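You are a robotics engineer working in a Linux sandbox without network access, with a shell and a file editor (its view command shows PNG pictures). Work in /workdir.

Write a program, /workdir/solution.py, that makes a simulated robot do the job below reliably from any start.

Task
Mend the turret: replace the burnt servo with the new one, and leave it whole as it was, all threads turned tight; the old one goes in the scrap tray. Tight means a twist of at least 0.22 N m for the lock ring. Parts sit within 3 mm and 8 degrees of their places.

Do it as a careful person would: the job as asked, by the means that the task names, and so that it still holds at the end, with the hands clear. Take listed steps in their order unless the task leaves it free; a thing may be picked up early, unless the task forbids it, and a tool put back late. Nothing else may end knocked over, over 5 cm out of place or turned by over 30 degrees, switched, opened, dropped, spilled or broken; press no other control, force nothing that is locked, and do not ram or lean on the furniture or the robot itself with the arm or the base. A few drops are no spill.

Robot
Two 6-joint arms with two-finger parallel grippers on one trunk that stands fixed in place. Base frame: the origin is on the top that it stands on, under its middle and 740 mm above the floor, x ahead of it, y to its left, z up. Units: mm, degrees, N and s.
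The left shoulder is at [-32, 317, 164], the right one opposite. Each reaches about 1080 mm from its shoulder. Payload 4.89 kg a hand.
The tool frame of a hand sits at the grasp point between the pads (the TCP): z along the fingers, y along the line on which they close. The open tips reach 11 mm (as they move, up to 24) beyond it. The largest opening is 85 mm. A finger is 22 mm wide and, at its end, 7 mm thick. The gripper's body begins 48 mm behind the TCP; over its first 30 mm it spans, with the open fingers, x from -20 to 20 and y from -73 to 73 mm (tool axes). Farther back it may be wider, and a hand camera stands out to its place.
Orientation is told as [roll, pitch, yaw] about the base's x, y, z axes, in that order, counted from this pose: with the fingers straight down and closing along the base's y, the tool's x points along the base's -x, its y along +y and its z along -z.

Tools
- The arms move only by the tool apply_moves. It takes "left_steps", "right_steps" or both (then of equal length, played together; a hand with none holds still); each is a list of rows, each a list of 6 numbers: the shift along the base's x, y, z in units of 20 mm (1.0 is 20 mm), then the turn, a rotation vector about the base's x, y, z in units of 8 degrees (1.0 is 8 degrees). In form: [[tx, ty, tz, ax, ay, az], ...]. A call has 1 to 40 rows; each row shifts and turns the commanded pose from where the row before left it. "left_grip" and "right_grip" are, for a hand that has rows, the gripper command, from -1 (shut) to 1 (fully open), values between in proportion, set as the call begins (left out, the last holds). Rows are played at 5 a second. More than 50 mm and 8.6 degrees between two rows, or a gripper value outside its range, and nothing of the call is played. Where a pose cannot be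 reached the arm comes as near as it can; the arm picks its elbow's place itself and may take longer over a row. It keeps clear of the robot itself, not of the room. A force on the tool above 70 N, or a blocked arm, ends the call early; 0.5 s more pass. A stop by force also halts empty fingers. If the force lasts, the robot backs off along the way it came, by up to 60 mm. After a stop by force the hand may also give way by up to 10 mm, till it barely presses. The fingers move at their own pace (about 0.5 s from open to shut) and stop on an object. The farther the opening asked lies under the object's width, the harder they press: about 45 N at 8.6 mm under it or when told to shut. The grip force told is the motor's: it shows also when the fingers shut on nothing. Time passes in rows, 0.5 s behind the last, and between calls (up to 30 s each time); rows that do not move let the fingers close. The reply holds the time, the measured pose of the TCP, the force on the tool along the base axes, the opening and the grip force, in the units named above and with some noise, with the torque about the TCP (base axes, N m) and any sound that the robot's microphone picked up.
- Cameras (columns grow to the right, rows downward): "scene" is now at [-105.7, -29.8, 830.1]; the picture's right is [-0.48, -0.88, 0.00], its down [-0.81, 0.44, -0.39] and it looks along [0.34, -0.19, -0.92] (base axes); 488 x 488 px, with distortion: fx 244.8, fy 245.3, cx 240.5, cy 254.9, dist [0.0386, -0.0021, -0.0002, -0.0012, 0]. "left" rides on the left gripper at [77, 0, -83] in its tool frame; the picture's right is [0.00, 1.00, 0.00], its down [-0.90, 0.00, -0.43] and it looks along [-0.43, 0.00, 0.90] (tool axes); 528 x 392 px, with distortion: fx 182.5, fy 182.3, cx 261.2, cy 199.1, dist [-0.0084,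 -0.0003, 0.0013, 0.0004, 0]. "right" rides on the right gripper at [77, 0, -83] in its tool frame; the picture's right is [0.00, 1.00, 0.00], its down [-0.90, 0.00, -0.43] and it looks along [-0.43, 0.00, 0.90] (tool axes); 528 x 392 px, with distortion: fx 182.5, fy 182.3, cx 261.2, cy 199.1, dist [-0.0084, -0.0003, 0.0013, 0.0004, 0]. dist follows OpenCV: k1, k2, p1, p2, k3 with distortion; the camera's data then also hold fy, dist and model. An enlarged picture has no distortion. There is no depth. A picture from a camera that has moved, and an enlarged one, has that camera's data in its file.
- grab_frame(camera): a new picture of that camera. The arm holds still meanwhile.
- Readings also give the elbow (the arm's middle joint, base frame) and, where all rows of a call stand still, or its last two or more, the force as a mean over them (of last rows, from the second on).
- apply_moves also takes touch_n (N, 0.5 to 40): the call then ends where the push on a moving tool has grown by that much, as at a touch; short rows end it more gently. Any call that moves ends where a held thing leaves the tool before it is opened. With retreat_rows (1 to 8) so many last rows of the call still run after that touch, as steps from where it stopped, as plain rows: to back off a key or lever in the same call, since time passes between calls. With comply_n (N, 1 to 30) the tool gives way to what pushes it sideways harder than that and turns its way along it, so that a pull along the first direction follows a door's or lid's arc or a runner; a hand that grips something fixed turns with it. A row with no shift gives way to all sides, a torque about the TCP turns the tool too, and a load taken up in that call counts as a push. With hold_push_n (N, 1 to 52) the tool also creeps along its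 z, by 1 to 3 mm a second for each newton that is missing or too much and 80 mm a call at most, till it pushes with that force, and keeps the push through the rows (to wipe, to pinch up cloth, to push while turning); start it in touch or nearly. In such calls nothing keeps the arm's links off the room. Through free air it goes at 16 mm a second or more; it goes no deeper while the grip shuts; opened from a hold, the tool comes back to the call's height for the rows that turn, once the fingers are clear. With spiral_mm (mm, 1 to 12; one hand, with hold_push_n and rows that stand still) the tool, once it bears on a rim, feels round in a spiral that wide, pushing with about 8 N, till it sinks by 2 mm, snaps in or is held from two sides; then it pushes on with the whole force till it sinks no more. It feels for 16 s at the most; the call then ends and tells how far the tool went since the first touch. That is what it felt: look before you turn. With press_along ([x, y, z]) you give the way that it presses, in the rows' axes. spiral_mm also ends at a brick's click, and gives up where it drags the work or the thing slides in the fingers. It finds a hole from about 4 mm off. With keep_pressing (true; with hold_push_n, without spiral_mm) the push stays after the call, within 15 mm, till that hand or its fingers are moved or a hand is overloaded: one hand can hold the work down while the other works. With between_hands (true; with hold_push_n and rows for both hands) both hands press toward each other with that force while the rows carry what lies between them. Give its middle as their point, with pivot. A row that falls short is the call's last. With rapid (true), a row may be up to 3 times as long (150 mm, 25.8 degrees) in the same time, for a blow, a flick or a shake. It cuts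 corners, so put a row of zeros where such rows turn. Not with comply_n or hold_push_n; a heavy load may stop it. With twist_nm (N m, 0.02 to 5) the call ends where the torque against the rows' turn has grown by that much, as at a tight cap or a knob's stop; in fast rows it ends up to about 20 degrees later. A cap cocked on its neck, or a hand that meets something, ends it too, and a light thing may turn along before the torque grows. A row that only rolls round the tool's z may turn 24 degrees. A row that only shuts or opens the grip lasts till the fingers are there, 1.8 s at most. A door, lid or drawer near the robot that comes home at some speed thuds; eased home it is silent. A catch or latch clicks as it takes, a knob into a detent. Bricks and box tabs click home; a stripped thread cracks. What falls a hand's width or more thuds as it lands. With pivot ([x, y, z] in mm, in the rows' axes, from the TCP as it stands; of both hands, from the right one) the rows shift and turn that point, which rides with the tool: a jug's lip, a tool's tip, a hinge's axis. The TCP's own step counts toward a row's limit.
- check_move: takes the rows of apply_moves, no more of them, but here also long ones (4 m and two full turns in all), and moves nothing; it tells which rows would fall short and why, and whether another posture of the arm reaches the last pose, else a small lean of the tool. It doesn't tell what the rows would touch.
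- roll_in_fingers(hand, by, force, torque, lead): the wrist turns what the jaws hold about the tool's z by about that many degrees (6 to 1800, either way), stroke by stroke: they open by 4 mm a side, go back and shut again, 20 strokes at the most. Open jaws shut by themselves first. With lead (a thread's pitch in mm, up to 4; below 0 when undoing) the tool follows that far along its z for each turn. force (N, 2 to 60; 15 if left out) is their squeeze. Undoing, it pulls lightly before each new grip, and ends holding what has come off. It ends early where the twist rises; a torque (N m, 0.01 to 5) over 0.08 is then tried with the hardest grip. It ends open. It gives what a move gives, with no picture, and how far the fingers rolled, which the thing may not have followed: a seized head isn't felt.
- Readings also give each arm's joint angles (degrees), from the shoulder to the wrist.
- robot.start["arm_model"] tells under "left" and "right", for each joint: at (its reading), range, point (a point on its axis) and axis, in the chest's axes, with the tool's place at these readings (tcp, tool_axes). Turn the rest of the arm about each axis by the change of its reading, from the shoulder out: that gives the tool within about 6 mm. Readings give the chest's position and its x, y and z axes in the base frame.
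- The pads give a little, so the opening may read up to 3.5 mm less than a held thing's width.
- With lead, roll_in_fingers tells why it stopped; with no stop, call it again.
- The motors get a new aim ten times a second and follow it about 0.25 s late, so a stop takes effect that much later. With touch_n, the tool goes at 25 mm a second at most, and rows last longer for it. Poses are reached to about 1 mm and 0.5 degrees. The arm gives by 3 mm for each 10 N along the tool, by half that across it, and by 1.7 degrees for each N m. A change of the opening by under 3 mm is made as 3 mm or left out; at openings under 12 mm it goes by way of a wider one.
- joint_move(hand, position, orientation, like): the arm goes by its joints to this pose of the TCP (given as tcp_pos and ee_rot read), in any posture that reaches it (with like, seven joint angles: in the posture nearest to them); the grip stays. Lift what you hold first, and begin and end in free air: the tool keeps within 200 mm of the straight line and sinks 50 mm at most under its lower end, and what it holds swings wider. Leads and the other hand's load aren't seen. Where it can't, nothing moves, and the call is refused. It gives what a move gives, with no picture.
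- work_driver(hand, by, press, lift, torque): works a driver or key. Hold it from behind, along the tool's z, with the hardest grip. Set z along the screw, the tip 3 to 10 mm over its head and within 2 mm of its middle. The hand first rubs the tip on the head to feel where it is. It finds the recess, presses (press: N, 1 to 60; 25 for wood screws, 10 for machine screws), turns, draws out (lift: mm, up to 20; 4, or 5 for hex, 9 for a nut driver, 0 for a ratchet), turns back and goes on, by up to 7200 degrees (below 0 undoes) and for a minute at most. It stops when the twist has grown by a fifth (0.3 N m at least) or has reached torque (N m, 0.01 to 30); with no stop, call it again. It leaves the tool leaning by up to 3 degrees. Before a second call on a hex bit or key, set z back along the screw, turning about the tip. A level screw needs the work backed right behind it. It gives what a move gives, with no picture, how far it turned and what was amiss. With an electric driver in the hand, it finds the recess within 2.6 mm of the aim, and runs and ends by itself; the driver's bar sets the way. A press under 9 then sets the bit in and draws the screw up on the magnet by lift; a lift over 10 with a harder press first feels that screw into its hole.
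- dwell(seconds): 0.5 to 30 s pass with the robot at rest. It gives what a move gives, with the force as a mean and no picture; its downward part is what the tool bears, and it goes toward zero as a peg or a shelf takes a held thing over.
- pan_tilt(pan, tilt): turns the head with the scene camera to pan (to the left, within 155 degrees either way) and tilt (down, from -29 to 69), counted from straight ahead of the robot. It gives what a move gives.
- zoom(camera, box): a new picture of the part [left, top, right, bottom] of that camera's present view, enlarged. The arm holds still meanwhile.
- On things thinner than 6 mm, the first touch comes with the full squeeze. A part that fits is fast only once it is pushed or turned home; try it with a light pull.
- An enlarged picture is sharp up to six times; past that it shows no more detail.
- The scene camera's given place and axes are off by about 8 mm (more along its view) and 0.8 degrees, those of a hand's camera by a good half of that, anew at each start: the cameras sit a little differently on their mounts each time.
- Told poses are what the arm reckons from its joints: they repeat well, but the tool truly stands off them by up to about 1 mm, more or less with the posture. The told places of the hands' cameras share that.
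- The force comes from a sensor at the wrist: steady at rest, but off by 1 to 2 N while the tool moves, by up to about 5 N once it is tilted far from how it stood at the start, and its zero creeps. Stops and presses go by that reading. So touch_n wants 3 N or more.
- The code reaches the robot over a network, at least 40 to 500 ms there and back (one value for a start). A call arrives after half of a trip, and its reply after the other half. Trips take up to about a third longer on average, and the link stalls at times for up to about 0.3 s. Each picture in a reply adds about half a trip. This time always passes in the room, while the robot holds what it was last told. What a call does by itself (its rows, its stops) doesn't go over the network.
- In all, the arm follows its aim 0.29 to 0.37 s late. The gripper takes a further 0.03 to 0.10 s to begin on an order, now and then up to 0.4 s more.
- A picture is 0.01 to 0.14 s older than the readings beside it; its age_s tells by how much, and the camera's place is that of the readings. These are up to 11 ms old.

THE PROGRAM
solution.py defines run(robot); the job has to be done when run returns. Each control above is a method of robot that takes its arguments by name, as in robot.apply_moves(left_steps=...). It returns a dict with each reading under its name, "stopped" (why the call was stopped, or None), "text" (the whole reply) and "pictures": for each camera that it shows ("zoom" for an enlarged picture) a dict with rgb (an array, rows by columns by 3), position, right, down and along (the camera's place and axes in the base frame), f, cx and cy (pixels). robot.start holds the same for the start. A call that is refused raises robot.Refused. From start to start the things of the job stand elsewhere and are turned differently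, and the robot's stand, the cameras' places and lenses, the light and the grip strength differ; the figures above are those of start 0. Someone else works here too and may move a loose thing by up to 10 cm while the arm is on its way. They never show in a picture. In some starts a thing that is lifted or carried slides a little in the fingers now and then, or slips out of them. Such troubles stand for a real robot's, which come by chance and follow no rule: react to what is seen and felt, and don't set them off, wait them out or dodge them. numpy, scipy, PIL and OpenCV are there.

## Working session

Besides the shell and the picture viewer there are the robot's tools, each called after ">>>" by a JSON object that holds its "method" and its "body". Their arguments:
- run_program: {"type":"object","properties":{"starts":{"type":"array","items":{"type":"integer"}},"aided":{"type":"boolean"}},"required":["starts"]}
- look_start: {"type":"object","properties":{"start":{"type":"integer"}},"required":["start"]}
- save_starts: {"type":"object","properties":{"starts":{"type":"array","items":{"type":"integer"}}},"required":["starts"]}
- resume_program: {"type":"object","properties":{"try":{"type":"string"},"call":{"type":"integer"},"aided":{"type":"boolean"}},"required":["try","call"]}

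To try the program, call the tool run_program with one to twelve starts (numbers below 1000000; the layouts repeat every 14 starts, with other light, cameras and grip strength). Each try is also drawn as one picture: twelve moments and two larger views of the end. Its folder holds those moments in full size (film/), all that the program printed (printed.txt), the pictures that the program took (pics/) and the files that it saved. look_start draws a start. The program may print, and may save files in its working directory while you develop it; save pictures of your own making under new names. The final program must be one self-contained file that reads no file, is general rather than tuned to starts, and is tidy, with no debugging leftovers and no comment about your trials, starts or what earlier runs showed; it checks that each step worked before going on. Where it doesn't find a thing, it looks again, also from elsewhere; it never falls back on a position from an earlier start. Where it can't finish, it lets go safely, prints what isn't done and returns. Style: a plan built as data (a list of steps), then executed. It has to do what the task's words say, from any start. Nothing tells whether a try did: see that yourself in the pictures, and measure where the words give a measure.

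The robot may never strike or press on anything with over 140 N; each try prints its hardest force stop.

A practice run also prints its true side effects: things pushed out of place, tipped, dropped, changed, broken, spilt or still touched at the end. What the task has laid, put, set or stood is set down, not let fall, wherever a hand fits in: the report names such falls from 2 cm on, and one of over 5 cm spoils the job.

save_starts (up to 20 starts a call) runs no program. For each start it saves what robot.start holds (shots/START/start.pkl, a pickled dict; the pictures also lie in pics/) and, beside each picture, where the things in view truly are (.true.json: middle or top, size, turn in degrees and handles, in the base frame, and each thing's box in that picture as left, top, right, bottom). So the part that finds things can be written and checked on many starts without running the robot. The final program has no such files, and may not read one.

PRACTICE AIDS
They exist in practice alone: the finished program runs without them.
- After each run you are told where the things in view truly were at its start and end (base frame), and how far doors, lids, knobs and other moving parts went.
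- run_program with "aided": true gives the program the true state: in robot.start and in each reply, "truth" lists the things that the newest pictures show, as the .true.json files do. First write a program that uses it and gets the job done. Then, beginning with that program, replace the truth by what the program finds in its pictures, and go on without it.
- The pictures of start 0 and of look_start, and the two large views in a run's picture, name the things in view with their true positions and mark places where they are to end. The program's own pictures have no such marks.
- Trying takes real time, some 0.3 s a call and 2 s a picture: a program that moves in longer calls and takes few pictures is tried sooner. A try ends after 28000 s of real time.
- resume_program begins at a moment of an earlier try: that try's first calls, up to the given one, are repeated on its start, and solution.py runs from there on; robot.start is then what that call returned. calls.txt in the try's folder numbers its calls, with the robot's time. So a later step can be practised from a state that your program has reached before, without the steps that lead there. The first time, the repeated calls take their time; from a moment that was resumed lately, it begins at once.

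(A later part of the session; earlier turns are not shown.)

>>> {"method": "run_program", "body": {"starts": [0,5,3,7,9,4], "aided": true}}

```text
start 0: the program ran to its end; ended at 246 s after 167 calls; force stops 0; side effects: none; picture: runs/022_start0/film.png
truly, at the start (base frame, mm): new servo middle [164.0, -328.0, 24.0], turned 107.0 degrees; scanner head middle [233.0, -313.0, 75.0], turned -90.0 degrees; lock ring middle [235.0, -305.0, 42.0], turned -90.0 degrees; burnt servo middle [235.0, -305.0, 44.0], turned -90.0 degrees; scrap tray top [169.0, -118.0, 4.0], turned -113.0 degrees; leaflet middle [557.0, -404.0, 133.0], turned -92.0 degrees; red-topped wall middle [372.0, 104.0, 23.0], turned -90.0 degrees; red-topped wall middle [326.0, 104.0, 23.0], turned -90.0 degrees; green-topped wall middle [280.0, 104.0, 23.0], turned -90.0 degrees; red-topped wall middle [234.0, 104.0, 23.0], turned -90.0 degrees; red-topped wall middle [188.0, 104.0, 23.0], turned -90.0 degrees; red scrap tray middle [169.0, -118.0, 13.0], turned -113.0 degrees
truly, at the end (base frame, mm): new servo middle [164.0, -328.0, 24.0], turned 107.0 degrees; scanner head middle [361.0, -306.0, 19.0], turned -90.0 degrees; lock ring middle [295.0, -169.0, 7.0], turned -124.0 degrees; burnt servo middle [170.0, -124.0, 26.0], turned -23.0 degrees; scrap tray top [169.0, -118.0, 4.0], turned -113.0 degrees; leaflet middle [557.0, -404.0, 133.0], turned -92.0 degrees; red scrap tray middle [169.0, -118.0, 13.0], turned -113.0 degrees
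 sight #14 q[0.92] scrap tray [ 169.3 -120.    15. ] yaw 67 up [0. 0. 1.] err [ 0.3 -2.   2. ] tyaw -113.0 ttilt 0
   42   sight #16 q[0.92] scrap tray [ 169.1 -119.9   14.8] yaw 67 up [0. 0. 1.] err [ 0.1 -1.9  1.8] tyaw -113.0 ttilt 0
   45   sight #18 q[0.81] scrap tray [ 170.1 -123.7   18.7] yaw 67 up [0. 0. 1.] err [ 1.1 -5.7  5.7] tyaw -113.0 ttilt 0
   45 == take the head off
   47   spot [ 363.  -304.9    0. ]
   52   sight #20 q[0.75] scanner head [ 235.5 -312.9   74.7] yaw 0 up [0. 0. 1.] err [-0.2  0.1 -0.3] tyaw -89.0 ttilt 0
   60  PICK #21 q[0.83, 0.91] scanner head [360.2   0. ] w 48.0 err [-0.2 -0.3 -0.1] tyaw -90.0 ttilt 0
   75   sight #22 q[0.89] scanner head [ 363.2 -305.5   18.8] yaw 0 up [0. 0. 1.] err [ 0.5  0.5 -0.2] tyaw -90.0 ttilt 0
   75 == unscrew the lock ring
   79   spot [ 295.  -168.9    0. ]
  104   stroke False wrist 140.6 z 59.7 pull 5.3 twist -0.02 F [ 1.3  2.5 -5.5] [235.0, -305.0, 44.0]
  125   stroke False wrist 140.1 z 60.7 pull 5.1 twist -0.05 F [ 0.9  3.  -5.2] [235.0, -305.0, 46.0]
  146   stroke False wrist 139.4 z 63.7 pull 3.4 twist -0.01 F [ 0.4 -0.5 -3.6] [235.0, -305.0, 48.0]
  165   stroke False wrist 139.8 z 67.5 pull 0.2 twist 0.02 F [-0.4  0.1 -0.4] [235.0, -305.0, 52.0]
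  182   sight #24 q[0.95] lock ring [ 294.1 -169.2    6.9] yaw -1 up [0. 0. 1.] err [-0.9 -0.2 -0.1] tyaw -124.0 ttilt 0
  182 == put the burnt servo in the scrap tray
  193  PICK #24 q[0.95] burnt servo [270.2   0. ] w 16.0 err [-0.   0.1  0.5] tyaw -90.0 ttilt 0
  198   sight #25 q[0.81] scrap tray [ 167.3 -118.    11.7] yaw 67 up [0. 0. 1.] err [-1.7 -0.  -1.3] tyaw -113.0 ttilt 0
  208   sight #26 q[0.96] burnt servo [ 170.8 -124.3   24.3] yaw -23 up [0. 0. 1.] err [ 0.8 -0.3 -1.7] tyaw -23.0 ttilt 0
  208 == put the new servo in
  214   spot [ 403.  -164.9    0. ]
  219   sight #28 q[0.96] new servo [ 164.7 -328.4   23.2] yaw 107 up [0. 0. 1.] err [ 0.7 -0.4 -0.8] tyaw 107.0 ttilt 0
put the new servo in: a pose is out of reach
  235   sight #31 q[0.91] new servo [ 164.6 -328.6   22.9] yaw 107 up [0. 0. 1.] err [ 0.6 -0.6 -1.1] tyaw 107.0 ttilt 0
  242   sight #33 q[0.78] new servo [ 162.8 -327.8   22.7] yaw 106 up [0. 0. 1.] err [-1.2  0.2 -1.3] tyaw 107.0 ttilt 0
put the new servo in: the new servo is out of reach
put the new servo in: the new servo is out of reach
Not done: put the new servo in; screw the lock ring on tight; put the head back on; see that the burnt servo still lies in the tray; draw the hand back.
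real 330   242

start 5: the program ran to its end; ended at 535 s after 264 calls; force stops 0; side effects: none; picture: runs/022_start5/film.png
truly, at the start (base frame, mm): new servo middle [358.0, -474.0, 24.0], turned -46.0 degrees; scanner head middle [233.0, -313.0, 75.0], turned -90.0 degrees; lock ring middle [235.0, -305.0, 42.0], turned -90.0 degrees; burnt servo middle [235.0, -305.0, 44.0], turned -90.0 degrees; scrap tray top [184.0, -125.0, 4.0], turned -79.0 degrees; leaflet middle [560.0, -391.0, 133.0], turned -93.0 degrees; red-topped wall middle [372.0, 104.0, 23.0], turned -90.0 degrees; red-topped wall middle [326.0, 104.0, 23.0], turned -90.0 degrees; green-topped wall middle [280.0, 104.0, 23.0], turned -90.0 degrees; red-topped wall middle [234.0, 104.0, 23.0], turned -90.0 degrees; red scrap tray middle [184.0, -125.0, 13.0], turned -79.0 degrees; red-topped wall middle [188.0, 104.0, 23.0], turned -90.0 degrees
truly, at the end (base frame, mm): new servo middle [235.0, -305.0, 44.0], turned -90.0 degrees; scanner head middle [234.0, -313.0, 75.0], turned -90.0 degrees; lock ring middle [235.0, -305.0, 43.0], turned -51.0 degrees; burnt servo middle [184.0, -128.0, 26.0], turned -169.0 degrees; scrap tray top [184.0, -125.0, 4.0], turned -79.0 degrees; red scrap tray middle [184.0, -125.0, 13.0], turned -79.0 degrees; red-topped wall middle [234.0, 104.0, 23.0], turned -90.0 degrees; red-topped wall middle [188.0, 104.0, 23.0], turned -90.0 degrees; green-topped wall middle [280.0, 104.0, 23.0], turned -90.0 degrees; red-topped wall middle [326.0, 104.0, 23.0], turned -90.0 degrees; red-topped wall middle [372.0, 104.0, 23.0], turned -90.0 degrees
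[0.87, 0.84] new servo [314.5 -12. ] w 16.1 err [ 0.2 -0.8 -0.8] tyaw -46.0 ttilt 0
  297   sight #30 q[0.92] new servo [310.4 -69.5  22.3] yaw 0 up [0. 0. 1.] err [-0.6 -0.5  0.3] tyaw 0.0 ttilt 0
  301   sight #31 q[0.99] new servo [310.4 -69.4  21.2] yaw 0 up [0. 0. 1.] err [-0.6 -0.4 -0.8] tyaw 0.0 ttilt 0
  312  PICK #32 q[0.94, 0.89] new servo [360.1   0. ] w 16.1 err [-0.6 -0.6 -0.6] tyaw 0.0 ttilt 0
  320   inhand #33 q[0.82, 0.82, 0.65] [ 0.1  0.1 27.6] err [-0.   0.1  0.1] tyaw -90.0 ttilt 0
  333   inserted gap -0.6 [-1.1  0.3  0.8] [235.0, -305.0, 44.0]
  341  SEATED #35 q[0.8, 0.8, 0.8] [ 0.4 -0.3  0.7] err [ 0.1 -0.4  1.2] tyaw -90.0 ttilt 0
  341 == screw the lock ring on tight
  348   sight #36 q[0.98] lock ring [ 322.8 -169.3    8.1] yaw 0 up [0. 0. 1.] err [-0.2 -0.3  1.1] tyaw -125.0 ttilt 0
  360  PICK #37 q[0.88, 0.95] lock ring [0. 0.] w 58.7 err [-0.2 -0.6 -0.5] tyaw -125.0 ttilt 0
  367   inhand #38 q[0.94, 0.94, 0.96] [ 0.8  0.1 15.1] err [-0.5 -0.5 -1.1] tyaw -49.0 ttilt 1
  381   inserted gap -0.3 [-0.6  0.6  0.6] [235.0, -305.0, 50.0]
  389   stroke False wrist -138.5 z 62.5 pull -5.6 twist 0.03 F [-4.3  0.5  5.1] [235.0, -305.0, 48.0]
  410   stroke False wrist -139.9 z 60.8 pull -3.7 twist 0.01 F [ 2.3 -1.8  3. ] [235.0, -305.0, 46.0]
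  433   stroke False wrist -140.3 z 58.7 pull -4.4 twist 0.03 F [-1.3  1.7  3.8] [235.0, -305.0, 44.0]
  453   stroke True wrist -90.2 z 57.3 pull -1.3 twist -0.17 F [0.1 0.3 0.4] [235.0, -305.0, 43.0]
0.23 0.25 0.26 0.31 0.30 0.28 0.52 
  482  SEATED #40 q[0.88, 0.88, 0.87] [-0.2  0.3  1. ] err [-0.4  0.2  1.1] tyaw -51.0 ttilt 0
  482 == put the head back on
  488   sight #41 q[0.73] scanner head [ 362.4 -305.4   18.5] yaw -0 up [0. 0. 1.] err [-0.3 -0.4 -0.5] tyaw -90.0 ttilt 0
  500  PICK #42 q[0.88, 0.96] scanner head [359.9   0. ] w 48.0 err [-0.4 -0.8 -0. ] tyaw -90.0 ttilt 0
  506   inhand #43 q[0.97, 0.97, 0.07] [-0.1  0.  13.2] err [-0.8  0.3  0.2] tyaw -90.0 ttilt 0
  518   inserted gap -0.1 [ 0.3 -0.1  0.4] [234.0, -313.0, 75.0]
  525  SEATED #45 q[0.84, 0.85, 0.83] [ 0.3 -0.1  0.1] err [-0.5 -0.2  0.1] tyaw -90.0 ttilt 0
  525 == see that the burnt servo still lies in the tray
  531   sight #46 q[0.99] scrap tray [ 183.7 -125.4   11.6] yaw 101 up [0. 0. 1.] err [-0.3 -0.4 -1.4] tyaw -79.0 ttilt 0
  531   sight #47 q[0.98] burnt servo [ 184.7 -127.7   23.8] yaw -169 up [0. 0. 1.] err [ 0.7  0.3 -2.2] tyaw -169.0 ttilt 0
  531 == draw the hand back
The turret is mended.
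real 680   535

start 3: the program ran to its end; ended at 532 s after 241 calls; force stops 0; side effects: none; picture: runs/022_start3/film.png
truly, at the start (base frame, mm): new servo middle [254.0, -425.0, 24.0], turned 123.0 degrees; scanner head middle [233.0, -313.0, 75.0], turned -90.0 degrees; lock ring middle [235.0, -305.0, 42.0], turned -90.0 degrees; burnt servo middle [235.0, -305.0, 44.0], turned -90.0 degrees; scrap tray top [232.0, -110.0, 4.0], turned -91.0 degrees; leaflet middle [568.0, -402.0, 133.0], turned -91.0 degrees; red-topped wall middle [372.0, 104.0, 23.0], turned -90.0 degrees; red-topped wall middle [326.0, 104.0, 23.0], turned -90.0 degrees; green-topped wall middle [280.0, 104.0, 23.0], turned -90.0 degrees; leaflet middle [537.0, 330.0, 133.0], turned -90.0 degrees
truly, at the end (base frame, mm): new servo middle [235.0, -305.0, 44.0], turned -90.0 degrees; scanner head middle [234.0, -313.0, 75.0], turned -90.0 degrees; lock ring middle [235.0, -305.0, 43.0], turned -51.0 degrees; burnt servo middle [232.0, -116.0, 26.0], turned -1.0 degrees; scrap tray top [232.0, -110.0, 4.0], turned -91.0 degrees; red scrap tray middle [232.0, -110.0, 13.0], turned -91.0 degrees; green-topped wall middle [280.0, 104.0, 23.0], turned -90.0 degrees; red-topped wall middle [234.0, 104.0, 23.0], turned -90.0 degrees; red-topped wall middle [326.0, 104.0, 23.0], turned -90.0 degrees; red-topped wall middle [188.0, 104.0, 23.0], turned -90.0 degrees; red-topped wall middle [372.0, 104.0, 23.0], turned -90.0 degrees; leaflet middle [568.0, -402.0, 133.0], turned -91.0 degrees
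 123.0 ttilt 0
  282  PICK #28 q[0.91, 0.87] new servo [-57.6   0. ] w 16.0 err [ 1.  -0.4 -1.4] tyaw 123.0 ttilt 1
  291   inhand #29 q[0.75, 0.76, 0.78] [-0.1  0.1 27.1] err [ 0.2  0.3 -0.7] tyaw -90.0 ttilt 1
  303    STOP ["left joints allow a turn about the tool's z of: [330.0, -20.0]", 'the left tool went since the first touch: [0.8, 0.7, 0.0]', 'stopped in row 3 (left hand): it sank and bears again, or is held from two sides; the commanded pose is now the measured one'] [-1.4, -0.3, 2.5] [236.3, -304.1, 70.5]
  320   inserted gap -1.4 [-1.4 -0.3  2.5] [236.0, -305.0, 44.0]
  328  SEATED #31 q[0.74, 0.75, 0.76] [ 0.6  0.7 -0.6] err [ 0.9  0.6 -0.1] tyaw -90.0 ttilt 0
  328 == screw the lock ring on tight
  336   sight #32 q[0.99] lock ring [ 371.7 -169.7    8. ] yaw 0 up [0. 0. 1.] err [0.7 0.3 1. ] tyaw -125.0 ttilt 0
  348  PICK #33 q[0.94, 0.96] lock ring [0. 0.] w 58.9 err [ 0.7  0.1 -0.3] tyaw -125.0 ttilt 0
  355   inhand #34 q[0.92, 0.92, 0.92] [ 0.1  0.2 16.3] err [-0.7 -0.8 -0.7] tyaw -50.0 ttilt 0
  370   inserted gap 0.0 [-0.4 -0.2  1.3] [235.0, -305.0, 50.0]
  378   stroke False wrist -138.6 z 64.1 pull -3.9 twist 0.01 F [-0.5  0.6  4.6] [235.0, -305.0, 48.0]
  400   stroke False wrist -140.3 z 60.5 pull -3.1 twist 0.02 F [ 2.9 -2.5  4.4] [235.0, -305.0, 46.0]
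  422   stroke False wrist -139.8 z 58.4 pull -4.4 twist 0.04 F [-0.5  0.4  5.3] [235.0, -305.0, 44.0]
  444   stroke True wrist -91.7 z 57.5 pull 0.9 twist -0.21 F [ 0.8  0.1 -0.1] [235.0, -305.0, 43.0]
0.24 0.26 0.29 0.30 0.29 0.29 0.53 
  475  SEATED #36 q[0.83, 0.84, 0.85] [ 0.1 -0.2  0.8] err [ 0.3 -0.3  0.9] tyaw -51.0 ttilt 0
  475 == put the head back on
  481   sight #37 q[0.72] scanner head [ 363.5 -329.2   18.1] yaw 0 up [0. 0. 1.] err [ 0.8 -0.2 -0.9] tyaw -90.0 ttilt 0
  494  PICK #38 q[0.88, 0.98] scanner head [360.4   0. ] w 47.9 err [ 0.6 -0.4  0.1] tyaw -90.0 ttilt 1
  500   inhand #39 q[0.98, 0.98, 0.06] [ 0.2  0.2 12.7] err [ 0.  -0.1 -0.3] tyaw -90.0 ttilt 1
  513   inserted gap -0.2 [0.8 0.5 1.7] [234.0, -313.0, 75.0]
  521  SEATED #41 q[0.86, 0.87, 0.14] [0.4 0.3 0.1] err [0.1 0.3 0.1] tyaw -90.0 ttilt 0
  521 == see that the burnt servo still lies in the tray
  527   sight #42 q[1.0] scrap tray [ 232.9 -110.2   11.5] yaw 89 up [0. 0. 1.] err [ 0.9 -0.2 -1.5] tyaw -91.0 ttilt 0
  527   sight #43 q[0.97] burnt servo [ 232.5 -116.1   24.4] yaw -1 up [0. 0. 1.] err [ 0.5 -0.1 -1.6] tyaw -1.0 ttilt 0
  527 == draw the hand back
The turret is mended.
real 665   532

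start 7: the program ran to its end; ended at 457 s after 253 calls; force stops 0; side effects: none; picture: runs/022_start7/film.png
truly, at the start (base frame, mm): new servo middle [264.0, -441.0, 24.0], turned -51.0 degrees; scanner head middle [233.0, -313.0, 75.0], turned -90.0 degrees; lock ring middle [235.0, -305.0, 42.0], turned -90.0 degrees; scrap tray top [240.0, -126.0, 4.0], turned -58.0 degrees; leaflet middle [539.0, -404.0, 133.0], turned -93.0 degrees; red-topped wall middle [372.0, 104.0, 23.0], turned -90.0 degrees; red-topped wall middle [326.0, 104.0, 23.0], turned -90.0 degrees; red scrap tray middle [240.0, -126.0, 13.0], turned -58.0 degrees; green-topped wall middle [280.0, 104.0, 23.0], turned -90.0 degrees; red-topped wall middle [234.0, 104.0, 23.0], turned -90.0 degrees; red-topped wall middle [188.0, 104.0, 23.0], turned -90.0 degrees
truly, at the end (base frame, mm): new servo middle [235.0, -305.0, 44.0], turned -90.0 degrees; scanner head middle [233.0, -313.0, 75.0], turned -90.0 degrees; lock ring middle [235.0, -305.0, 43.0], turned -79.0 degrees; burnt servo middle [240.0, -129.0, 26.0], turned -148.0 degrees; scrap tray top [240.0, -126.0, 4.0], turned -58.0 degrees; red scrap tray middle [240.0, -126.0, 13.0], turned -58.0 degrees; green-topped wall middle [280.0, 104.0, 23.0], turned -90.0 degrees; red-topped wall middle [326.0, 104.0, 23.0], turned -90.0 degrees; red-topped wall middle [234.0, 104.0, 23.0], turned -90.0 degrees; red-topped wall middle [372.0, 104.0, 23.0], turned -90.0 degrees; red-topped wall middle [188.0, 104.0, 23.0], turned -90.0 degrees; leaflet middle [543.0, -413.0, 133.0], turned -93.0 degrees; folded orange t-shirt middle [-80.0, -876.0, 52.0], turned 171.0 degrees
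nhand #29 q[0.69, 0.67, 0.52] [-0.1  0.  27.9] err [ 0.4 -1.1 -1.1] tyaw -90.0 ttilt 1
  256   inserted gap -1.8 [ 0.  -0.3  1. ] [235.0, -305.0, 44.0]
  263  SEATED #31 q[0.74, 0.73, 0.74] [-0.1  0.7  1.7] err [0.  0.4 2.2] tyaw -90.0 ttilt 0
  263 == screw the lock ring on tight
  269   sight #32 q[0.97] lock ring [ 379.7 -169.7    7.6] yaw 1 up [0. 0. 1.] err [ 0.7 -0.7  0.6] tyaw -125.0 ttilt 0
screw the lock ring on tight: the lock ring is no longer between the fingers
  279   sight #35 q[0.92] lock ring [ 459.6 -137.7    6.7] yaw 1 up [0. 0. 1.] err [ 0.6  0.3 -0.3] tyaw -123.0 ttilt 0
  285   sight #37 q[0.91] lock ring [ 459.4 -137.9    7.1] yaw -1 up [0. 0. 1.] err [0.4 0.1 0.1] tyaw -123.0 ttilt 0
  292   sight #38 q[0.94] lock ring [ 459.2 -138.     7.6] yaw 0 up [0. 0. 1.] err [0.2 0.  0.6] tyaw -123.0 ttilt 0
  302  PICK #39 q[0.86, 0.89] lock ring [30.  0.] w 58.9 err [0.1 0.3 0.2] tyaw -123.0 ttilt 0
  309   inhand #40 q[0.85, 0.84, 0.85] [-0.1  0.1 15.6] err [-0.1  0.4 -0.8] tyaw -79.0 ttilt 0
  318   inserted gap 0.3 [0.9 1.5 0.2] [235.0, -305.0, 50.0]
  325   stroke False wrist -138.8 z 63.4 pull -5.1 twist 0.08 F [-0.1  2.5  5. ] [235.0, -305.0, 48.0]
  345   stroke False wrist -140.2 z 60.8 pull -4.6 twist 0.04 F [-0.8  1.6  4.3] [235.0, -305.0, 46.0]
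  366   stroke False wrist -140.0 z 58.8 pull -6.2 twist 0.02 F [-1.   1.   6.4] [235.0, -305.0, 44.0]
  385   stroke True wrist -91.6 z 57.9 pull 0.3 twist -0.22 F [-0.6  1.5  0.1] [235.0, -305.0, 43.0]
0.24 0.28 0.30 0.30 0.30 0.29 0.78 
  411  SEATED #42 q[0.86, 0.86, 0.85] [-0.   0.1  0.8] err [ 0.1 -0.2  0.9] tyaw -79.0 ttilt 0
  411 == put the head back on
  416   sight #43 q[0.74] scanner head [ 359.4 -305.7   18.4] yaw -0 up [0. 0. 1.] err [ 0.7  0.3 -0.6] tyaw -90.0 ttilt 0
  426  PICK #44 q[0.85, 0.92] scanner head [360.   0.] w 48.4 err [ 0.6 -0.5 -0.1] tyaw -90.0 ttilt 1
  432   inhand #45 q[0.96, 0.97, 0.97] [ 0.4 -0.  12.1] err [ 0.1  0.2 -0.2] tyaw -90.0 ttilt 2
  442   inserted gap 0.2 [0.6 1.  1. ] [233.0, -313.0, 75.0]
  448  SEATED #47 q[0.85, 0.84, 0.79] [-0.   0.3  0.3] err [0.6 0.2 0.3] tyaw -90.0 ttilt 0
  448 == see that the burnt servo still lies in the tray
  453   sight #48 q[0.98] scrap tray [ 239.9 -126.    11. ] yaw 122 up [0. 0. 1.] err [-0.1  0.  -2. ] tyaw -58.0 ttilt 0
  453   sight #49 q[0.93] burnt servo [ 240.  -129.5   24.2] yaw -148 up [0. 0. 1.] err [ 0.  -0.5 -1.8] tyaw -148.0 ttilt 0
  453 == draw the hand back
The turret is mended.
real 587   456

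start 9: the program ran to its end; ended at 530 s after 282 calls; force stops 0; side effects: none; picture: runs/022_start9/film.png
truly, at the start (base frame, mm): new servo middle [247.0, -438.0, 24.0], turned 65.0 degrees; scanner head middle [233.0, -313.0, 75.0], turned -90.0 degrees; lock ring middle [235.0, -305.0, 42.0], turned -90.0 degrees; scrap tray top [210.0, -122.0, 4.0], turned -82.0 degrees; leaflet middle [565.0, -388.0, 133.0], turned -92.0 degrees; red-topped wall middle [372.0, 104.0, 23.0], turned -90.0 degrees; red-topped wall middle [326.0, 104.0, 23.0], turned -90.0 degrees; green-topped wall middle [280.0, 104.0, 23.0], turned -90.0 degrees; red scrap tray middle [210.0, -122.0, 13.0], turned -82.0 degrees; red-topped wall middle [234.0, 104.0, 23.0], turned -90.0 degrees; red-topped wall middle [188.0, 104.0, 23.0], turned -90.0 degrees; leaflet middle [537.0, 330.0, 133.0], turned -90.0 degrees
truly, at the end (base frame, mm): new servo middle [235.0, -305.0, 44.0], turned -89.0 degrees; scanner head middle [234.0, -313.0, 75.0], turned -90.0 degrees; lock ring middle [235.0, -305.0, 43.0], turned -51.0 degrees; burnt servo middle [209.0, -123.0, 26.0], turned -171.0 degrees; scrap tray top [210.0, -122.0, 4.0], turned -82.0 degrees; red scrap tray middle [210.0, -122.0, 13.0], turned -82.0 degrees; red-topped wall middle [234.0, 104.0, 23.0], turned -90.0 degrees; green-topped wall middle [280.0, 104.0, 23.0], turned -90.0 degrees; red-topped wall middle [188.0, 104.0, 23.0], turned -90.0 degrees; red-topped wall middle [326.0, 104.0, 23.0], turned -90.0 degrees; red-topped wall middle [372.0, 104.0, 23.0], turned -90.0 degrees; leaflet middle [565.0, -388.0, 133.0], turned -92.0 degrees
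PICK #35 q[0.79, 0.62] new servo [245.4 -12. ] w 16.0 err [ 0.6 -0.8 -0.4] tyaw 65.0 ttilt 1
  306   sight #36 q[0.94] new servo [331.5 -64.6  21.5] yaw -180 up [0. 0. 1.] err [ 0.5  0.4 -0.5] tyaw -180.0 ttilt 0
  309   sight #37 q[1.0] new servo [331.2 -64.9  20.8] yaw -180 up [0. 0. 1.] err [ 0.2  0.1 -1.2] tyaw -180.0 ttilt 0
  320  PICK #38 q[0.95, 0.9] new servo [0.3 0. ] w 16.0 err [ 0.2 -0.1 -0.3] tyaw -180.0 ttilt 0
  326   inhand #39 q[0.74, 0.74, 0.74] [-0.1  0.2 35. ] err [ 0.4 -0.1 -0.5] tyaw -89.0 ttilt 2
  338   inserted gap -1.0 [0.9 0.3 1.3] [235.0, -305.0, 44.0]
  346  SEATED #41 q[0.85, 0.84, 0.84] [ 0.2 -0.1 -0.9] err [ 0.2 -0.1 -0.4] tyaw -89.0 ttilt 0
  346 == screw the lock ring on tight
  352   sight #42 q[0.96] lock ring [ 347.  -169.4    7.3] yaw -1 up [0. 0. 1.] err [0.  0.6 0.3] tyaw -125.0 ttilt 0
  363  PICK #43 q[0.95, 0.97] lock ring [0. 0.] w 58.9 err [ 0.1 -0.1 -0.7] tyaw -125.0 ttilt 0
  369   inhand #44 q[0.89, 0.88, 0.88] [ 0.1  0.4 15.5] err [ 0.   0.4 -0.7] tyaw -50.0 ttilt 1
  382   inserted gap 0.1 [ 0.  -0.4  1.5] [235.0, -305.0, 50.0]
  390   stroke False wrist -138.5 z 63.2 pull -4.6 twist 0.03 F [0.4 1.8 4.9] [235.0, -305.0, 48.0]
  411   stroke False wrist -140.4 z 60.9 pull -3.9 twist 0.00 F [ 0.1 -2.4  4. ] [235.0, -305.0, 46.0]
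  432   stroke False wrist -139.9 z 59.2 pull -3.9 twist 0.05 F [-0.3  1.5  4.6] [235.0, -305.0, 44.0]
  452   stroke True wrist -89.2 z 57.7 pull -1.1 twist -0.22 F [0.7 0.  1.6] [235.0, -305.0, 43.0]
0.26 0.27 0.29 0.29 0.30 0.30 0.86 
  480  SEATED #46 q[0.84, 0.85, 0.84] [0.2 0.1 0.5] err [0.2 0.1 0.6] tyaw -51.0 ttilt 0
  480 == put the head back on
  486   sight #47 q[0.75] scanner head [ 362.9 -304.7   18.5] yaw 0 up [0. 0. 1.] err [ 0.2  0.3 -0.5] tyaw -90.0 ttilt 0
  497  PICK #48 q[0.88, 0.96] scanner head [360.1   0. ] w 48.4 err [ 0.2 -0.4  0.1] tyaw -90.0 ttilt 1
  502   inhand #49 q[0.97, 0.97, 0.08] [-0.5  0.2 13.4] err [ 0.  0. -0.] tyaw -90.0 ttilt 1
  514   inserted gap -0.1 [ 0.2 -0.3  2.4] [234.0, -313.0, 75.0]
  521  SEATED #51 q[0.88, 0.88, 0.88] [ 0.7  0.1 -0.3] err [ 0.3  0.1 -0.3] tyaw -90.0 ttilt 0
  521 == see that the burnt servo still lies in the tray
  526   sight #52 q[0.97] scrap tray [ 209.5 -122.1   11.2] yaw 98 up [0. 0. 1.] err [-0.5 -0.1 -1.8] tyaw -82.0 ttilt 0
  526   sight #53 q[1.0] burnt servo [ 208.9 -122.6   23.5] yaw -171 up [0. 0. 1.] err [-0.1  0.4 -2.5] tyaw -171.0 ttilt 0
  526 == draw the hand back
The turret is mended.
real 672   530

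start 4: the program ran to its end; ended at 426 s after 304 calls; force stops 0; side effects: none; picture: runs/022_start4/film.png
truly, at the start (base frame, mm): new servo middle [310.0, -339.0, 24.0], turned -151.0 degrees; scanner head middle [233.0, -313.0, 75.0], turned -90.0 degrees; lock ring middle [235.0, -305.0, 42.0], turned -90.0 degrees; scrap tray top [219.0, -138.0, 4.0], turned -88.0 degrees; leaflet middle [567.0, -388.0, 133.0], turned -92.0 degrees; red-topped wall middle [372.0, 104.0, 23.0], turned -90.0 degrees; red-topped wall middle [326.0, 104.0, 23.0], turned -90.0 degrees; green-topped wall middle [280.0, 104.0, 23.0], turned -90.0 degrees; leaflet middle [537.0, 330.0, 133.0], turned -90.0 degrees
truly, at the end (base frame, mm): new servo middle [235.0, -305.0, 44.0], turned -90.0 degrees; scanner head middle [233.0, -313.0, 75.0], turned -90.0 degrees; lock ring middle [235.0, -305.0, 43.0], turned -109.0 degrees; burnt servo middle [218.0, -140.0, 26.0], turned -178.0 degrees; scrap tray top [219.0, -138.0, 4.0], turned -88.0 degrees; red scrap tray middle [219.0, -138.0, 13.0], turned -88.0 degrees; green-topped wall middle [280.0, 104.0, 23.0], turned -90.0 degrees; red-topped wall middle [234.0, 104.0, 23.0], turned -90.0 degrees; red-topped wall middle [326.0, 104.0, 23.0], turned -90.0 degrees; red-topped wall middle [188.0, 104.0, 23.0], turned -90.0 degrees; red-topped wall middle [372.0, 104.0, 23.0], turned -90.0 degrees; leaflet middle [567.0, -388.0, 133.0], turned -92.0 degrees
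 1.] err [ 1.9 -0.6 -1.5] tyaw -88.0 ttilt 0
  231   sight #46 q[0.97] burnt servo [ 217.8 -140.8   24.8] yaw -178 up [0. 0. 1.] err [-0.2 -0.8 -1.2] tyaw -178.0 ttilt 0
  231 == put the new servo in
  238   sight #47 q[0.99] new servo [ 309.9 -339.2   23. ] yaw -151 up [0. 0. 1.] err [-0.1 -0.2 -1. ] tyaw -151.0 ttilt 0
  246  PICK #48 q[0.95, 0.89] new servo [28.8  0. ] w 16.0 err [ 0.  -0.5 -0. ] tyaw -151.0 ttilt 1
  251   inhand #49 q[0.83, 0.82, 0.83] [ 0.2  0.1 26.6] err [-0.1  0.2  0.6] tyaw -90.0 ttilt 0
  262   inserted gap -0.0 [0.5 0.2 1.2] [235.0, -305.0, 44.0]
  267  SEATED #51 q[0.93, 0.93, 0.93] [ 0.5 -0.5 -0.3] err [ 0.6 -0.7  0.2] tyaw -90.0 ttilt 0
  267 == screw the lock ring on tight
  272   sight #52 q[0.91] lock ring [343.5 -69.3   7.5] yaw 1 up [0. 0. 1.] err [ 0.5 -0.3  0.5] tyaw -125.0 ttilt 0
  281  PICK #53 q[0.91, 0.91] lock ring [60.  0.] w 58.8 err [-0.2 -0.4  0.1] tyaw -125.0 ttilt 0
  287   inhand #54 q[0.92, 0.92, 0.91] [ 0.   0.1 14.5] err [-0.4 -0.8  0.1] tyaw -108.0 ttilt 1
  298   inserted gap 0.7 [-0.2 -0.5  1.3] [235.0, -305.0, 50.0]
  306   stroke False wrist -136.4 z 62.8 pull -4.9 twist 0.00 F [1.9 0.5 5. ] [235.0, -305.0, 48.0]
  326   stroke False wrist -140.0 z 61.4 pull -6.9 twist 0.01 F [-1.6  2.2  7.1] [235.0, -305.0, 46.0]
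  347   stroke False wrist -140.2 z 59.2 pull -4.6 twist 0.00 F [-0.2  0.3  5. ] [235.0, -305.0, 44.0]
  365   stroke True wrist -91.3 z 57.4 pull -1.4 twist -0.20 F [-0.3 -0.1  1.1] [235.0, -305.0, 43.0]
0.25 0.18 0.04 0.16 0.29 0.28 1.03 
  387  SEATED #56 q[0.85, 0.85, 0.85] [0.1 0.2 1. ] err [0.1 0.  1.1] tyaw -109.0 ttilt 0
  387 == put the head back on
  391   sight #57 q[0.75] scanner head [ 350.9 -169.2   16.6] yaw 0 up [0. 0. 1.] err [ 0.2 -0.2 -0.4] tyaw -90.0 ttilt 0
  400  PICK #58 q[0.89, 0.98] scanner head [360.3   0. ] w 48.0 err [ 0.1 -0.2  0.1] tyaw -90.0 ttilt 1
  406   inhand #59 q[0.98, 0.98, 0.98] [-0.8  0.  13.2] err [ 0.7  0.2 -0.1] tyaw -90.0 ttilt 1
  415   inserted gap -0.0 [ 0.9 -0.6  2. ] [233.0, -313.0, 75.0]
  420  SEATED #61 q[0.85, 0.86, 0.24] [-0.   0.2  0.3] err [0.6 0.1 0.3] tyaw -90.0 ttilt 0
  420 == see that the burnt servo still lies in the tray
  424   sight #62 q[1.0] scrap tray [ 218.9 -138.3   11.3] yaw 92 up [0. 0. 1.] err [-0.1 -0.3 -1.7] tyaw -88.0 ttilt 0
  424   sight #63 q[0.99] burnt servo [ 218.6 -140.4   23.6] yaw -178 up [0. 0. 1.] err [ 0.6 -0.4 -2.4] tyaw -178.0 ttilt 0
  424 == draw the hand back
The turret is mended.
real 568   426
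```

```bash
cd /workdir; cat runs/022_start0/printed.txt | head -40; tail -32 runs/022_start0/calls.txt | cut -c1-260
```

```text
    0 == swing the idle arm out of the way
    0 == find the turret
   13   sight #2 q[0.73] scanner head [ 236.7 -310.8   74.9] yaw -1 up [0. 0. 1.] err [ 1.   2.2 -0.1] tyaw -89.0 ttilt 0
   16   sight #4 q[0.89] scanner head [ 235.9 -308.5   76.3] yaw 1 up [0. 0. 1.] err [0.2 4.5 1.3] tyaw -89.0 ttilt 0
   33 == find the new servo
   33   sight #10 q[1.0] new servo [ 163.8 -327.8   23.1] yaw 107 up [0. 0. 1.] err [-0.2  0.2 -0.9] tyaw 107.0 ttilt 0
   40   sight #12 q[0.78] new servo [ 163.  -327.7   22.7] yaw 107 up [0. 0. 1.] err [-1.   0.3 -1.3] tyaw 107.0 ttilt 0
   40 == find the scrap tray
   40   sight #14 q[0.92] scrap tray [ 169.3 -120.    15. ] yaw 67 up [0. 0. 1.] err [ 0.3 -2.   2. ] tyaw -113.0 ttilt 0
   42   sight #16 q[0.92] scrap tray [ 169.1 -119.9   14.8] yaw 67 up [0. 0. 1.] err [ 0.1 -1.9  1.8] tyaw -113.0 ttilt 0
   45   sight #18 q[0.81] scrap tray [ 170.1 -123.7   18.7] yaw 67 up [0. 0. 1.] err [ 1.1 -5.7  5.7] tyaw -113.0 ttilt 0
   45 == take the head off
   47   spot [ 363.  -304.9    0. ]
   52   sight #20 q[0.75] scanner head [ 235.5 -312.9   74.7] yaw 0 up [0. 0. 1.] err [-0.2  0.1 -0.3] tyaw -89.0 ttilt 0
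   60  PICK #21 q[0.83, 0.91] scanner head [360.2   0. ] w 48.0 err [-0.2 -0.3 -0.1] tyaw -90.0 ttilt 0
   75   sight #22 q[0.89] scanner head [ 363.2 -305.5   18.8] yaw 0 up [0. 0. 1.] err [ 0.5  0.5 -0.2] tyaw -90.0 ttilt 0
   75 == unscrew the lock ring
   79   spot [ 295.  -168.9    0. ]
  104   stroke False wrist 140.6 z 59.7 pull 5.3 twist -0.02 F [ 1.3  2.5 -5.5] [235.0, -305.0, 44.0]
  125   stroke False wrist 140.1 z 60.7 pull 5.1 twist -0.05 F [ 0.9  3.  -5.2] [235.0, -305.0, 46.0]
  146   stroke False wrist 139.4 z 63.7 pull 3.4 twist -0.01 F [ 0.4 -0.5 -3.6] [235.0, -305.0, 48.0]
  165   stroke False wrist 139.8 z 67.5 pull 0.2 twist 0.02 F [-0.4  0.1 -0.4] [235.0, -305.0, 52.0]
  182   sight #24 q[0.95] lock ring [ 294.1 -169.2    6.9] yaw -1 up [0. 0. 1.] err [-0.9 -0.2 -0.1] tyaw -124.0 ttilt 0
  182 == put the burnt servo in the scrap tray
  193  PICK #24 q[0.95] burnt servo [270.2   0. ] w 16.0 err [-0.   0.1  0.5] tyaw -90.0 ttilt 0
  198   sight #25 q[0.81] scrap tray [ 167.3 -118.    11.7] yaw 67 up [0. 0. 1.] err [-1.7 -0.  -1.3] tyaw -113.0 ttilt 0
  208   sight #26 q[0.96] burnt servo [ 170.8 -124.3   24.3] yaw -23 up [0. 0. 1.] err [ 0.8 -0.3 -1.7] tyaw -23.0 ttilt 0
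  208 == put the new servo in
  214   spot [ 403.  -164.9    0. ]
  219   sight #28 q[0.96] new servo [ 164.7 -328.4   23.2] yaw 107 up [0. 0. 1.] err [ 0.7 -0.4 -0.8] tyaw 107.0 ttilt 0
put the new servo in: a pose is out of reach
  235   sight #31 q[0.91] new servo [ 164.6 -328.6   22.9] yaw 107 up [0. 0. 1.] err [ 0.6 -0.6 -1.1] tyaw 107.0 ttilt 0
  242   sight #33 q[0.78] new servo [ 162.8 -327.8   22.7] yaw 106 up [0. 0. 1.] err [-1.2  0.2 -1.3] tyaw 107.0 ttilt 0
put the new servo in: the new servo is out of reach
put the new servo in: the new servo is out of reach
Not done: put the new servo in; screw the lock ring on tight; put the head back on; see that the burnt servo still lies in the tray; draw the hand back.
real 330   242
136 222.7 s apply_moves
137 225.0 s apply_moves
138 226.0 s apply_moves
139 226.1 s zoom
140 228.0 s apply_moves
141 229.7 s apply_moves
142 231.5 s apply_moves
143 233.2 s apply_moves
144 235.0 s apply_moves
145 235.1 s grab_frame
146 235.3 s zoom
147 236.8 s check_move
148 238.6 s apply_moves
149 242.2 s apply_moves
150 242.3 s grab_frame
151 242.4 s zoom
152 243.3 s check_move
153 243.4 s check_move
154 243.5 s check_move
155 243.6 s check_move
156 243.7 s check_move
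157 243.8 s check_move
158 244.0 s check_move
159 244.1 s check_move
160 244.7 s check_move
161 244.8 s check_move
162 244.9 s check_move
163 245.1 s check_move
164 245.2 s check_move
165 245.3 s check_move
166 245.4 s check_move
167 245.5 s check_move
```

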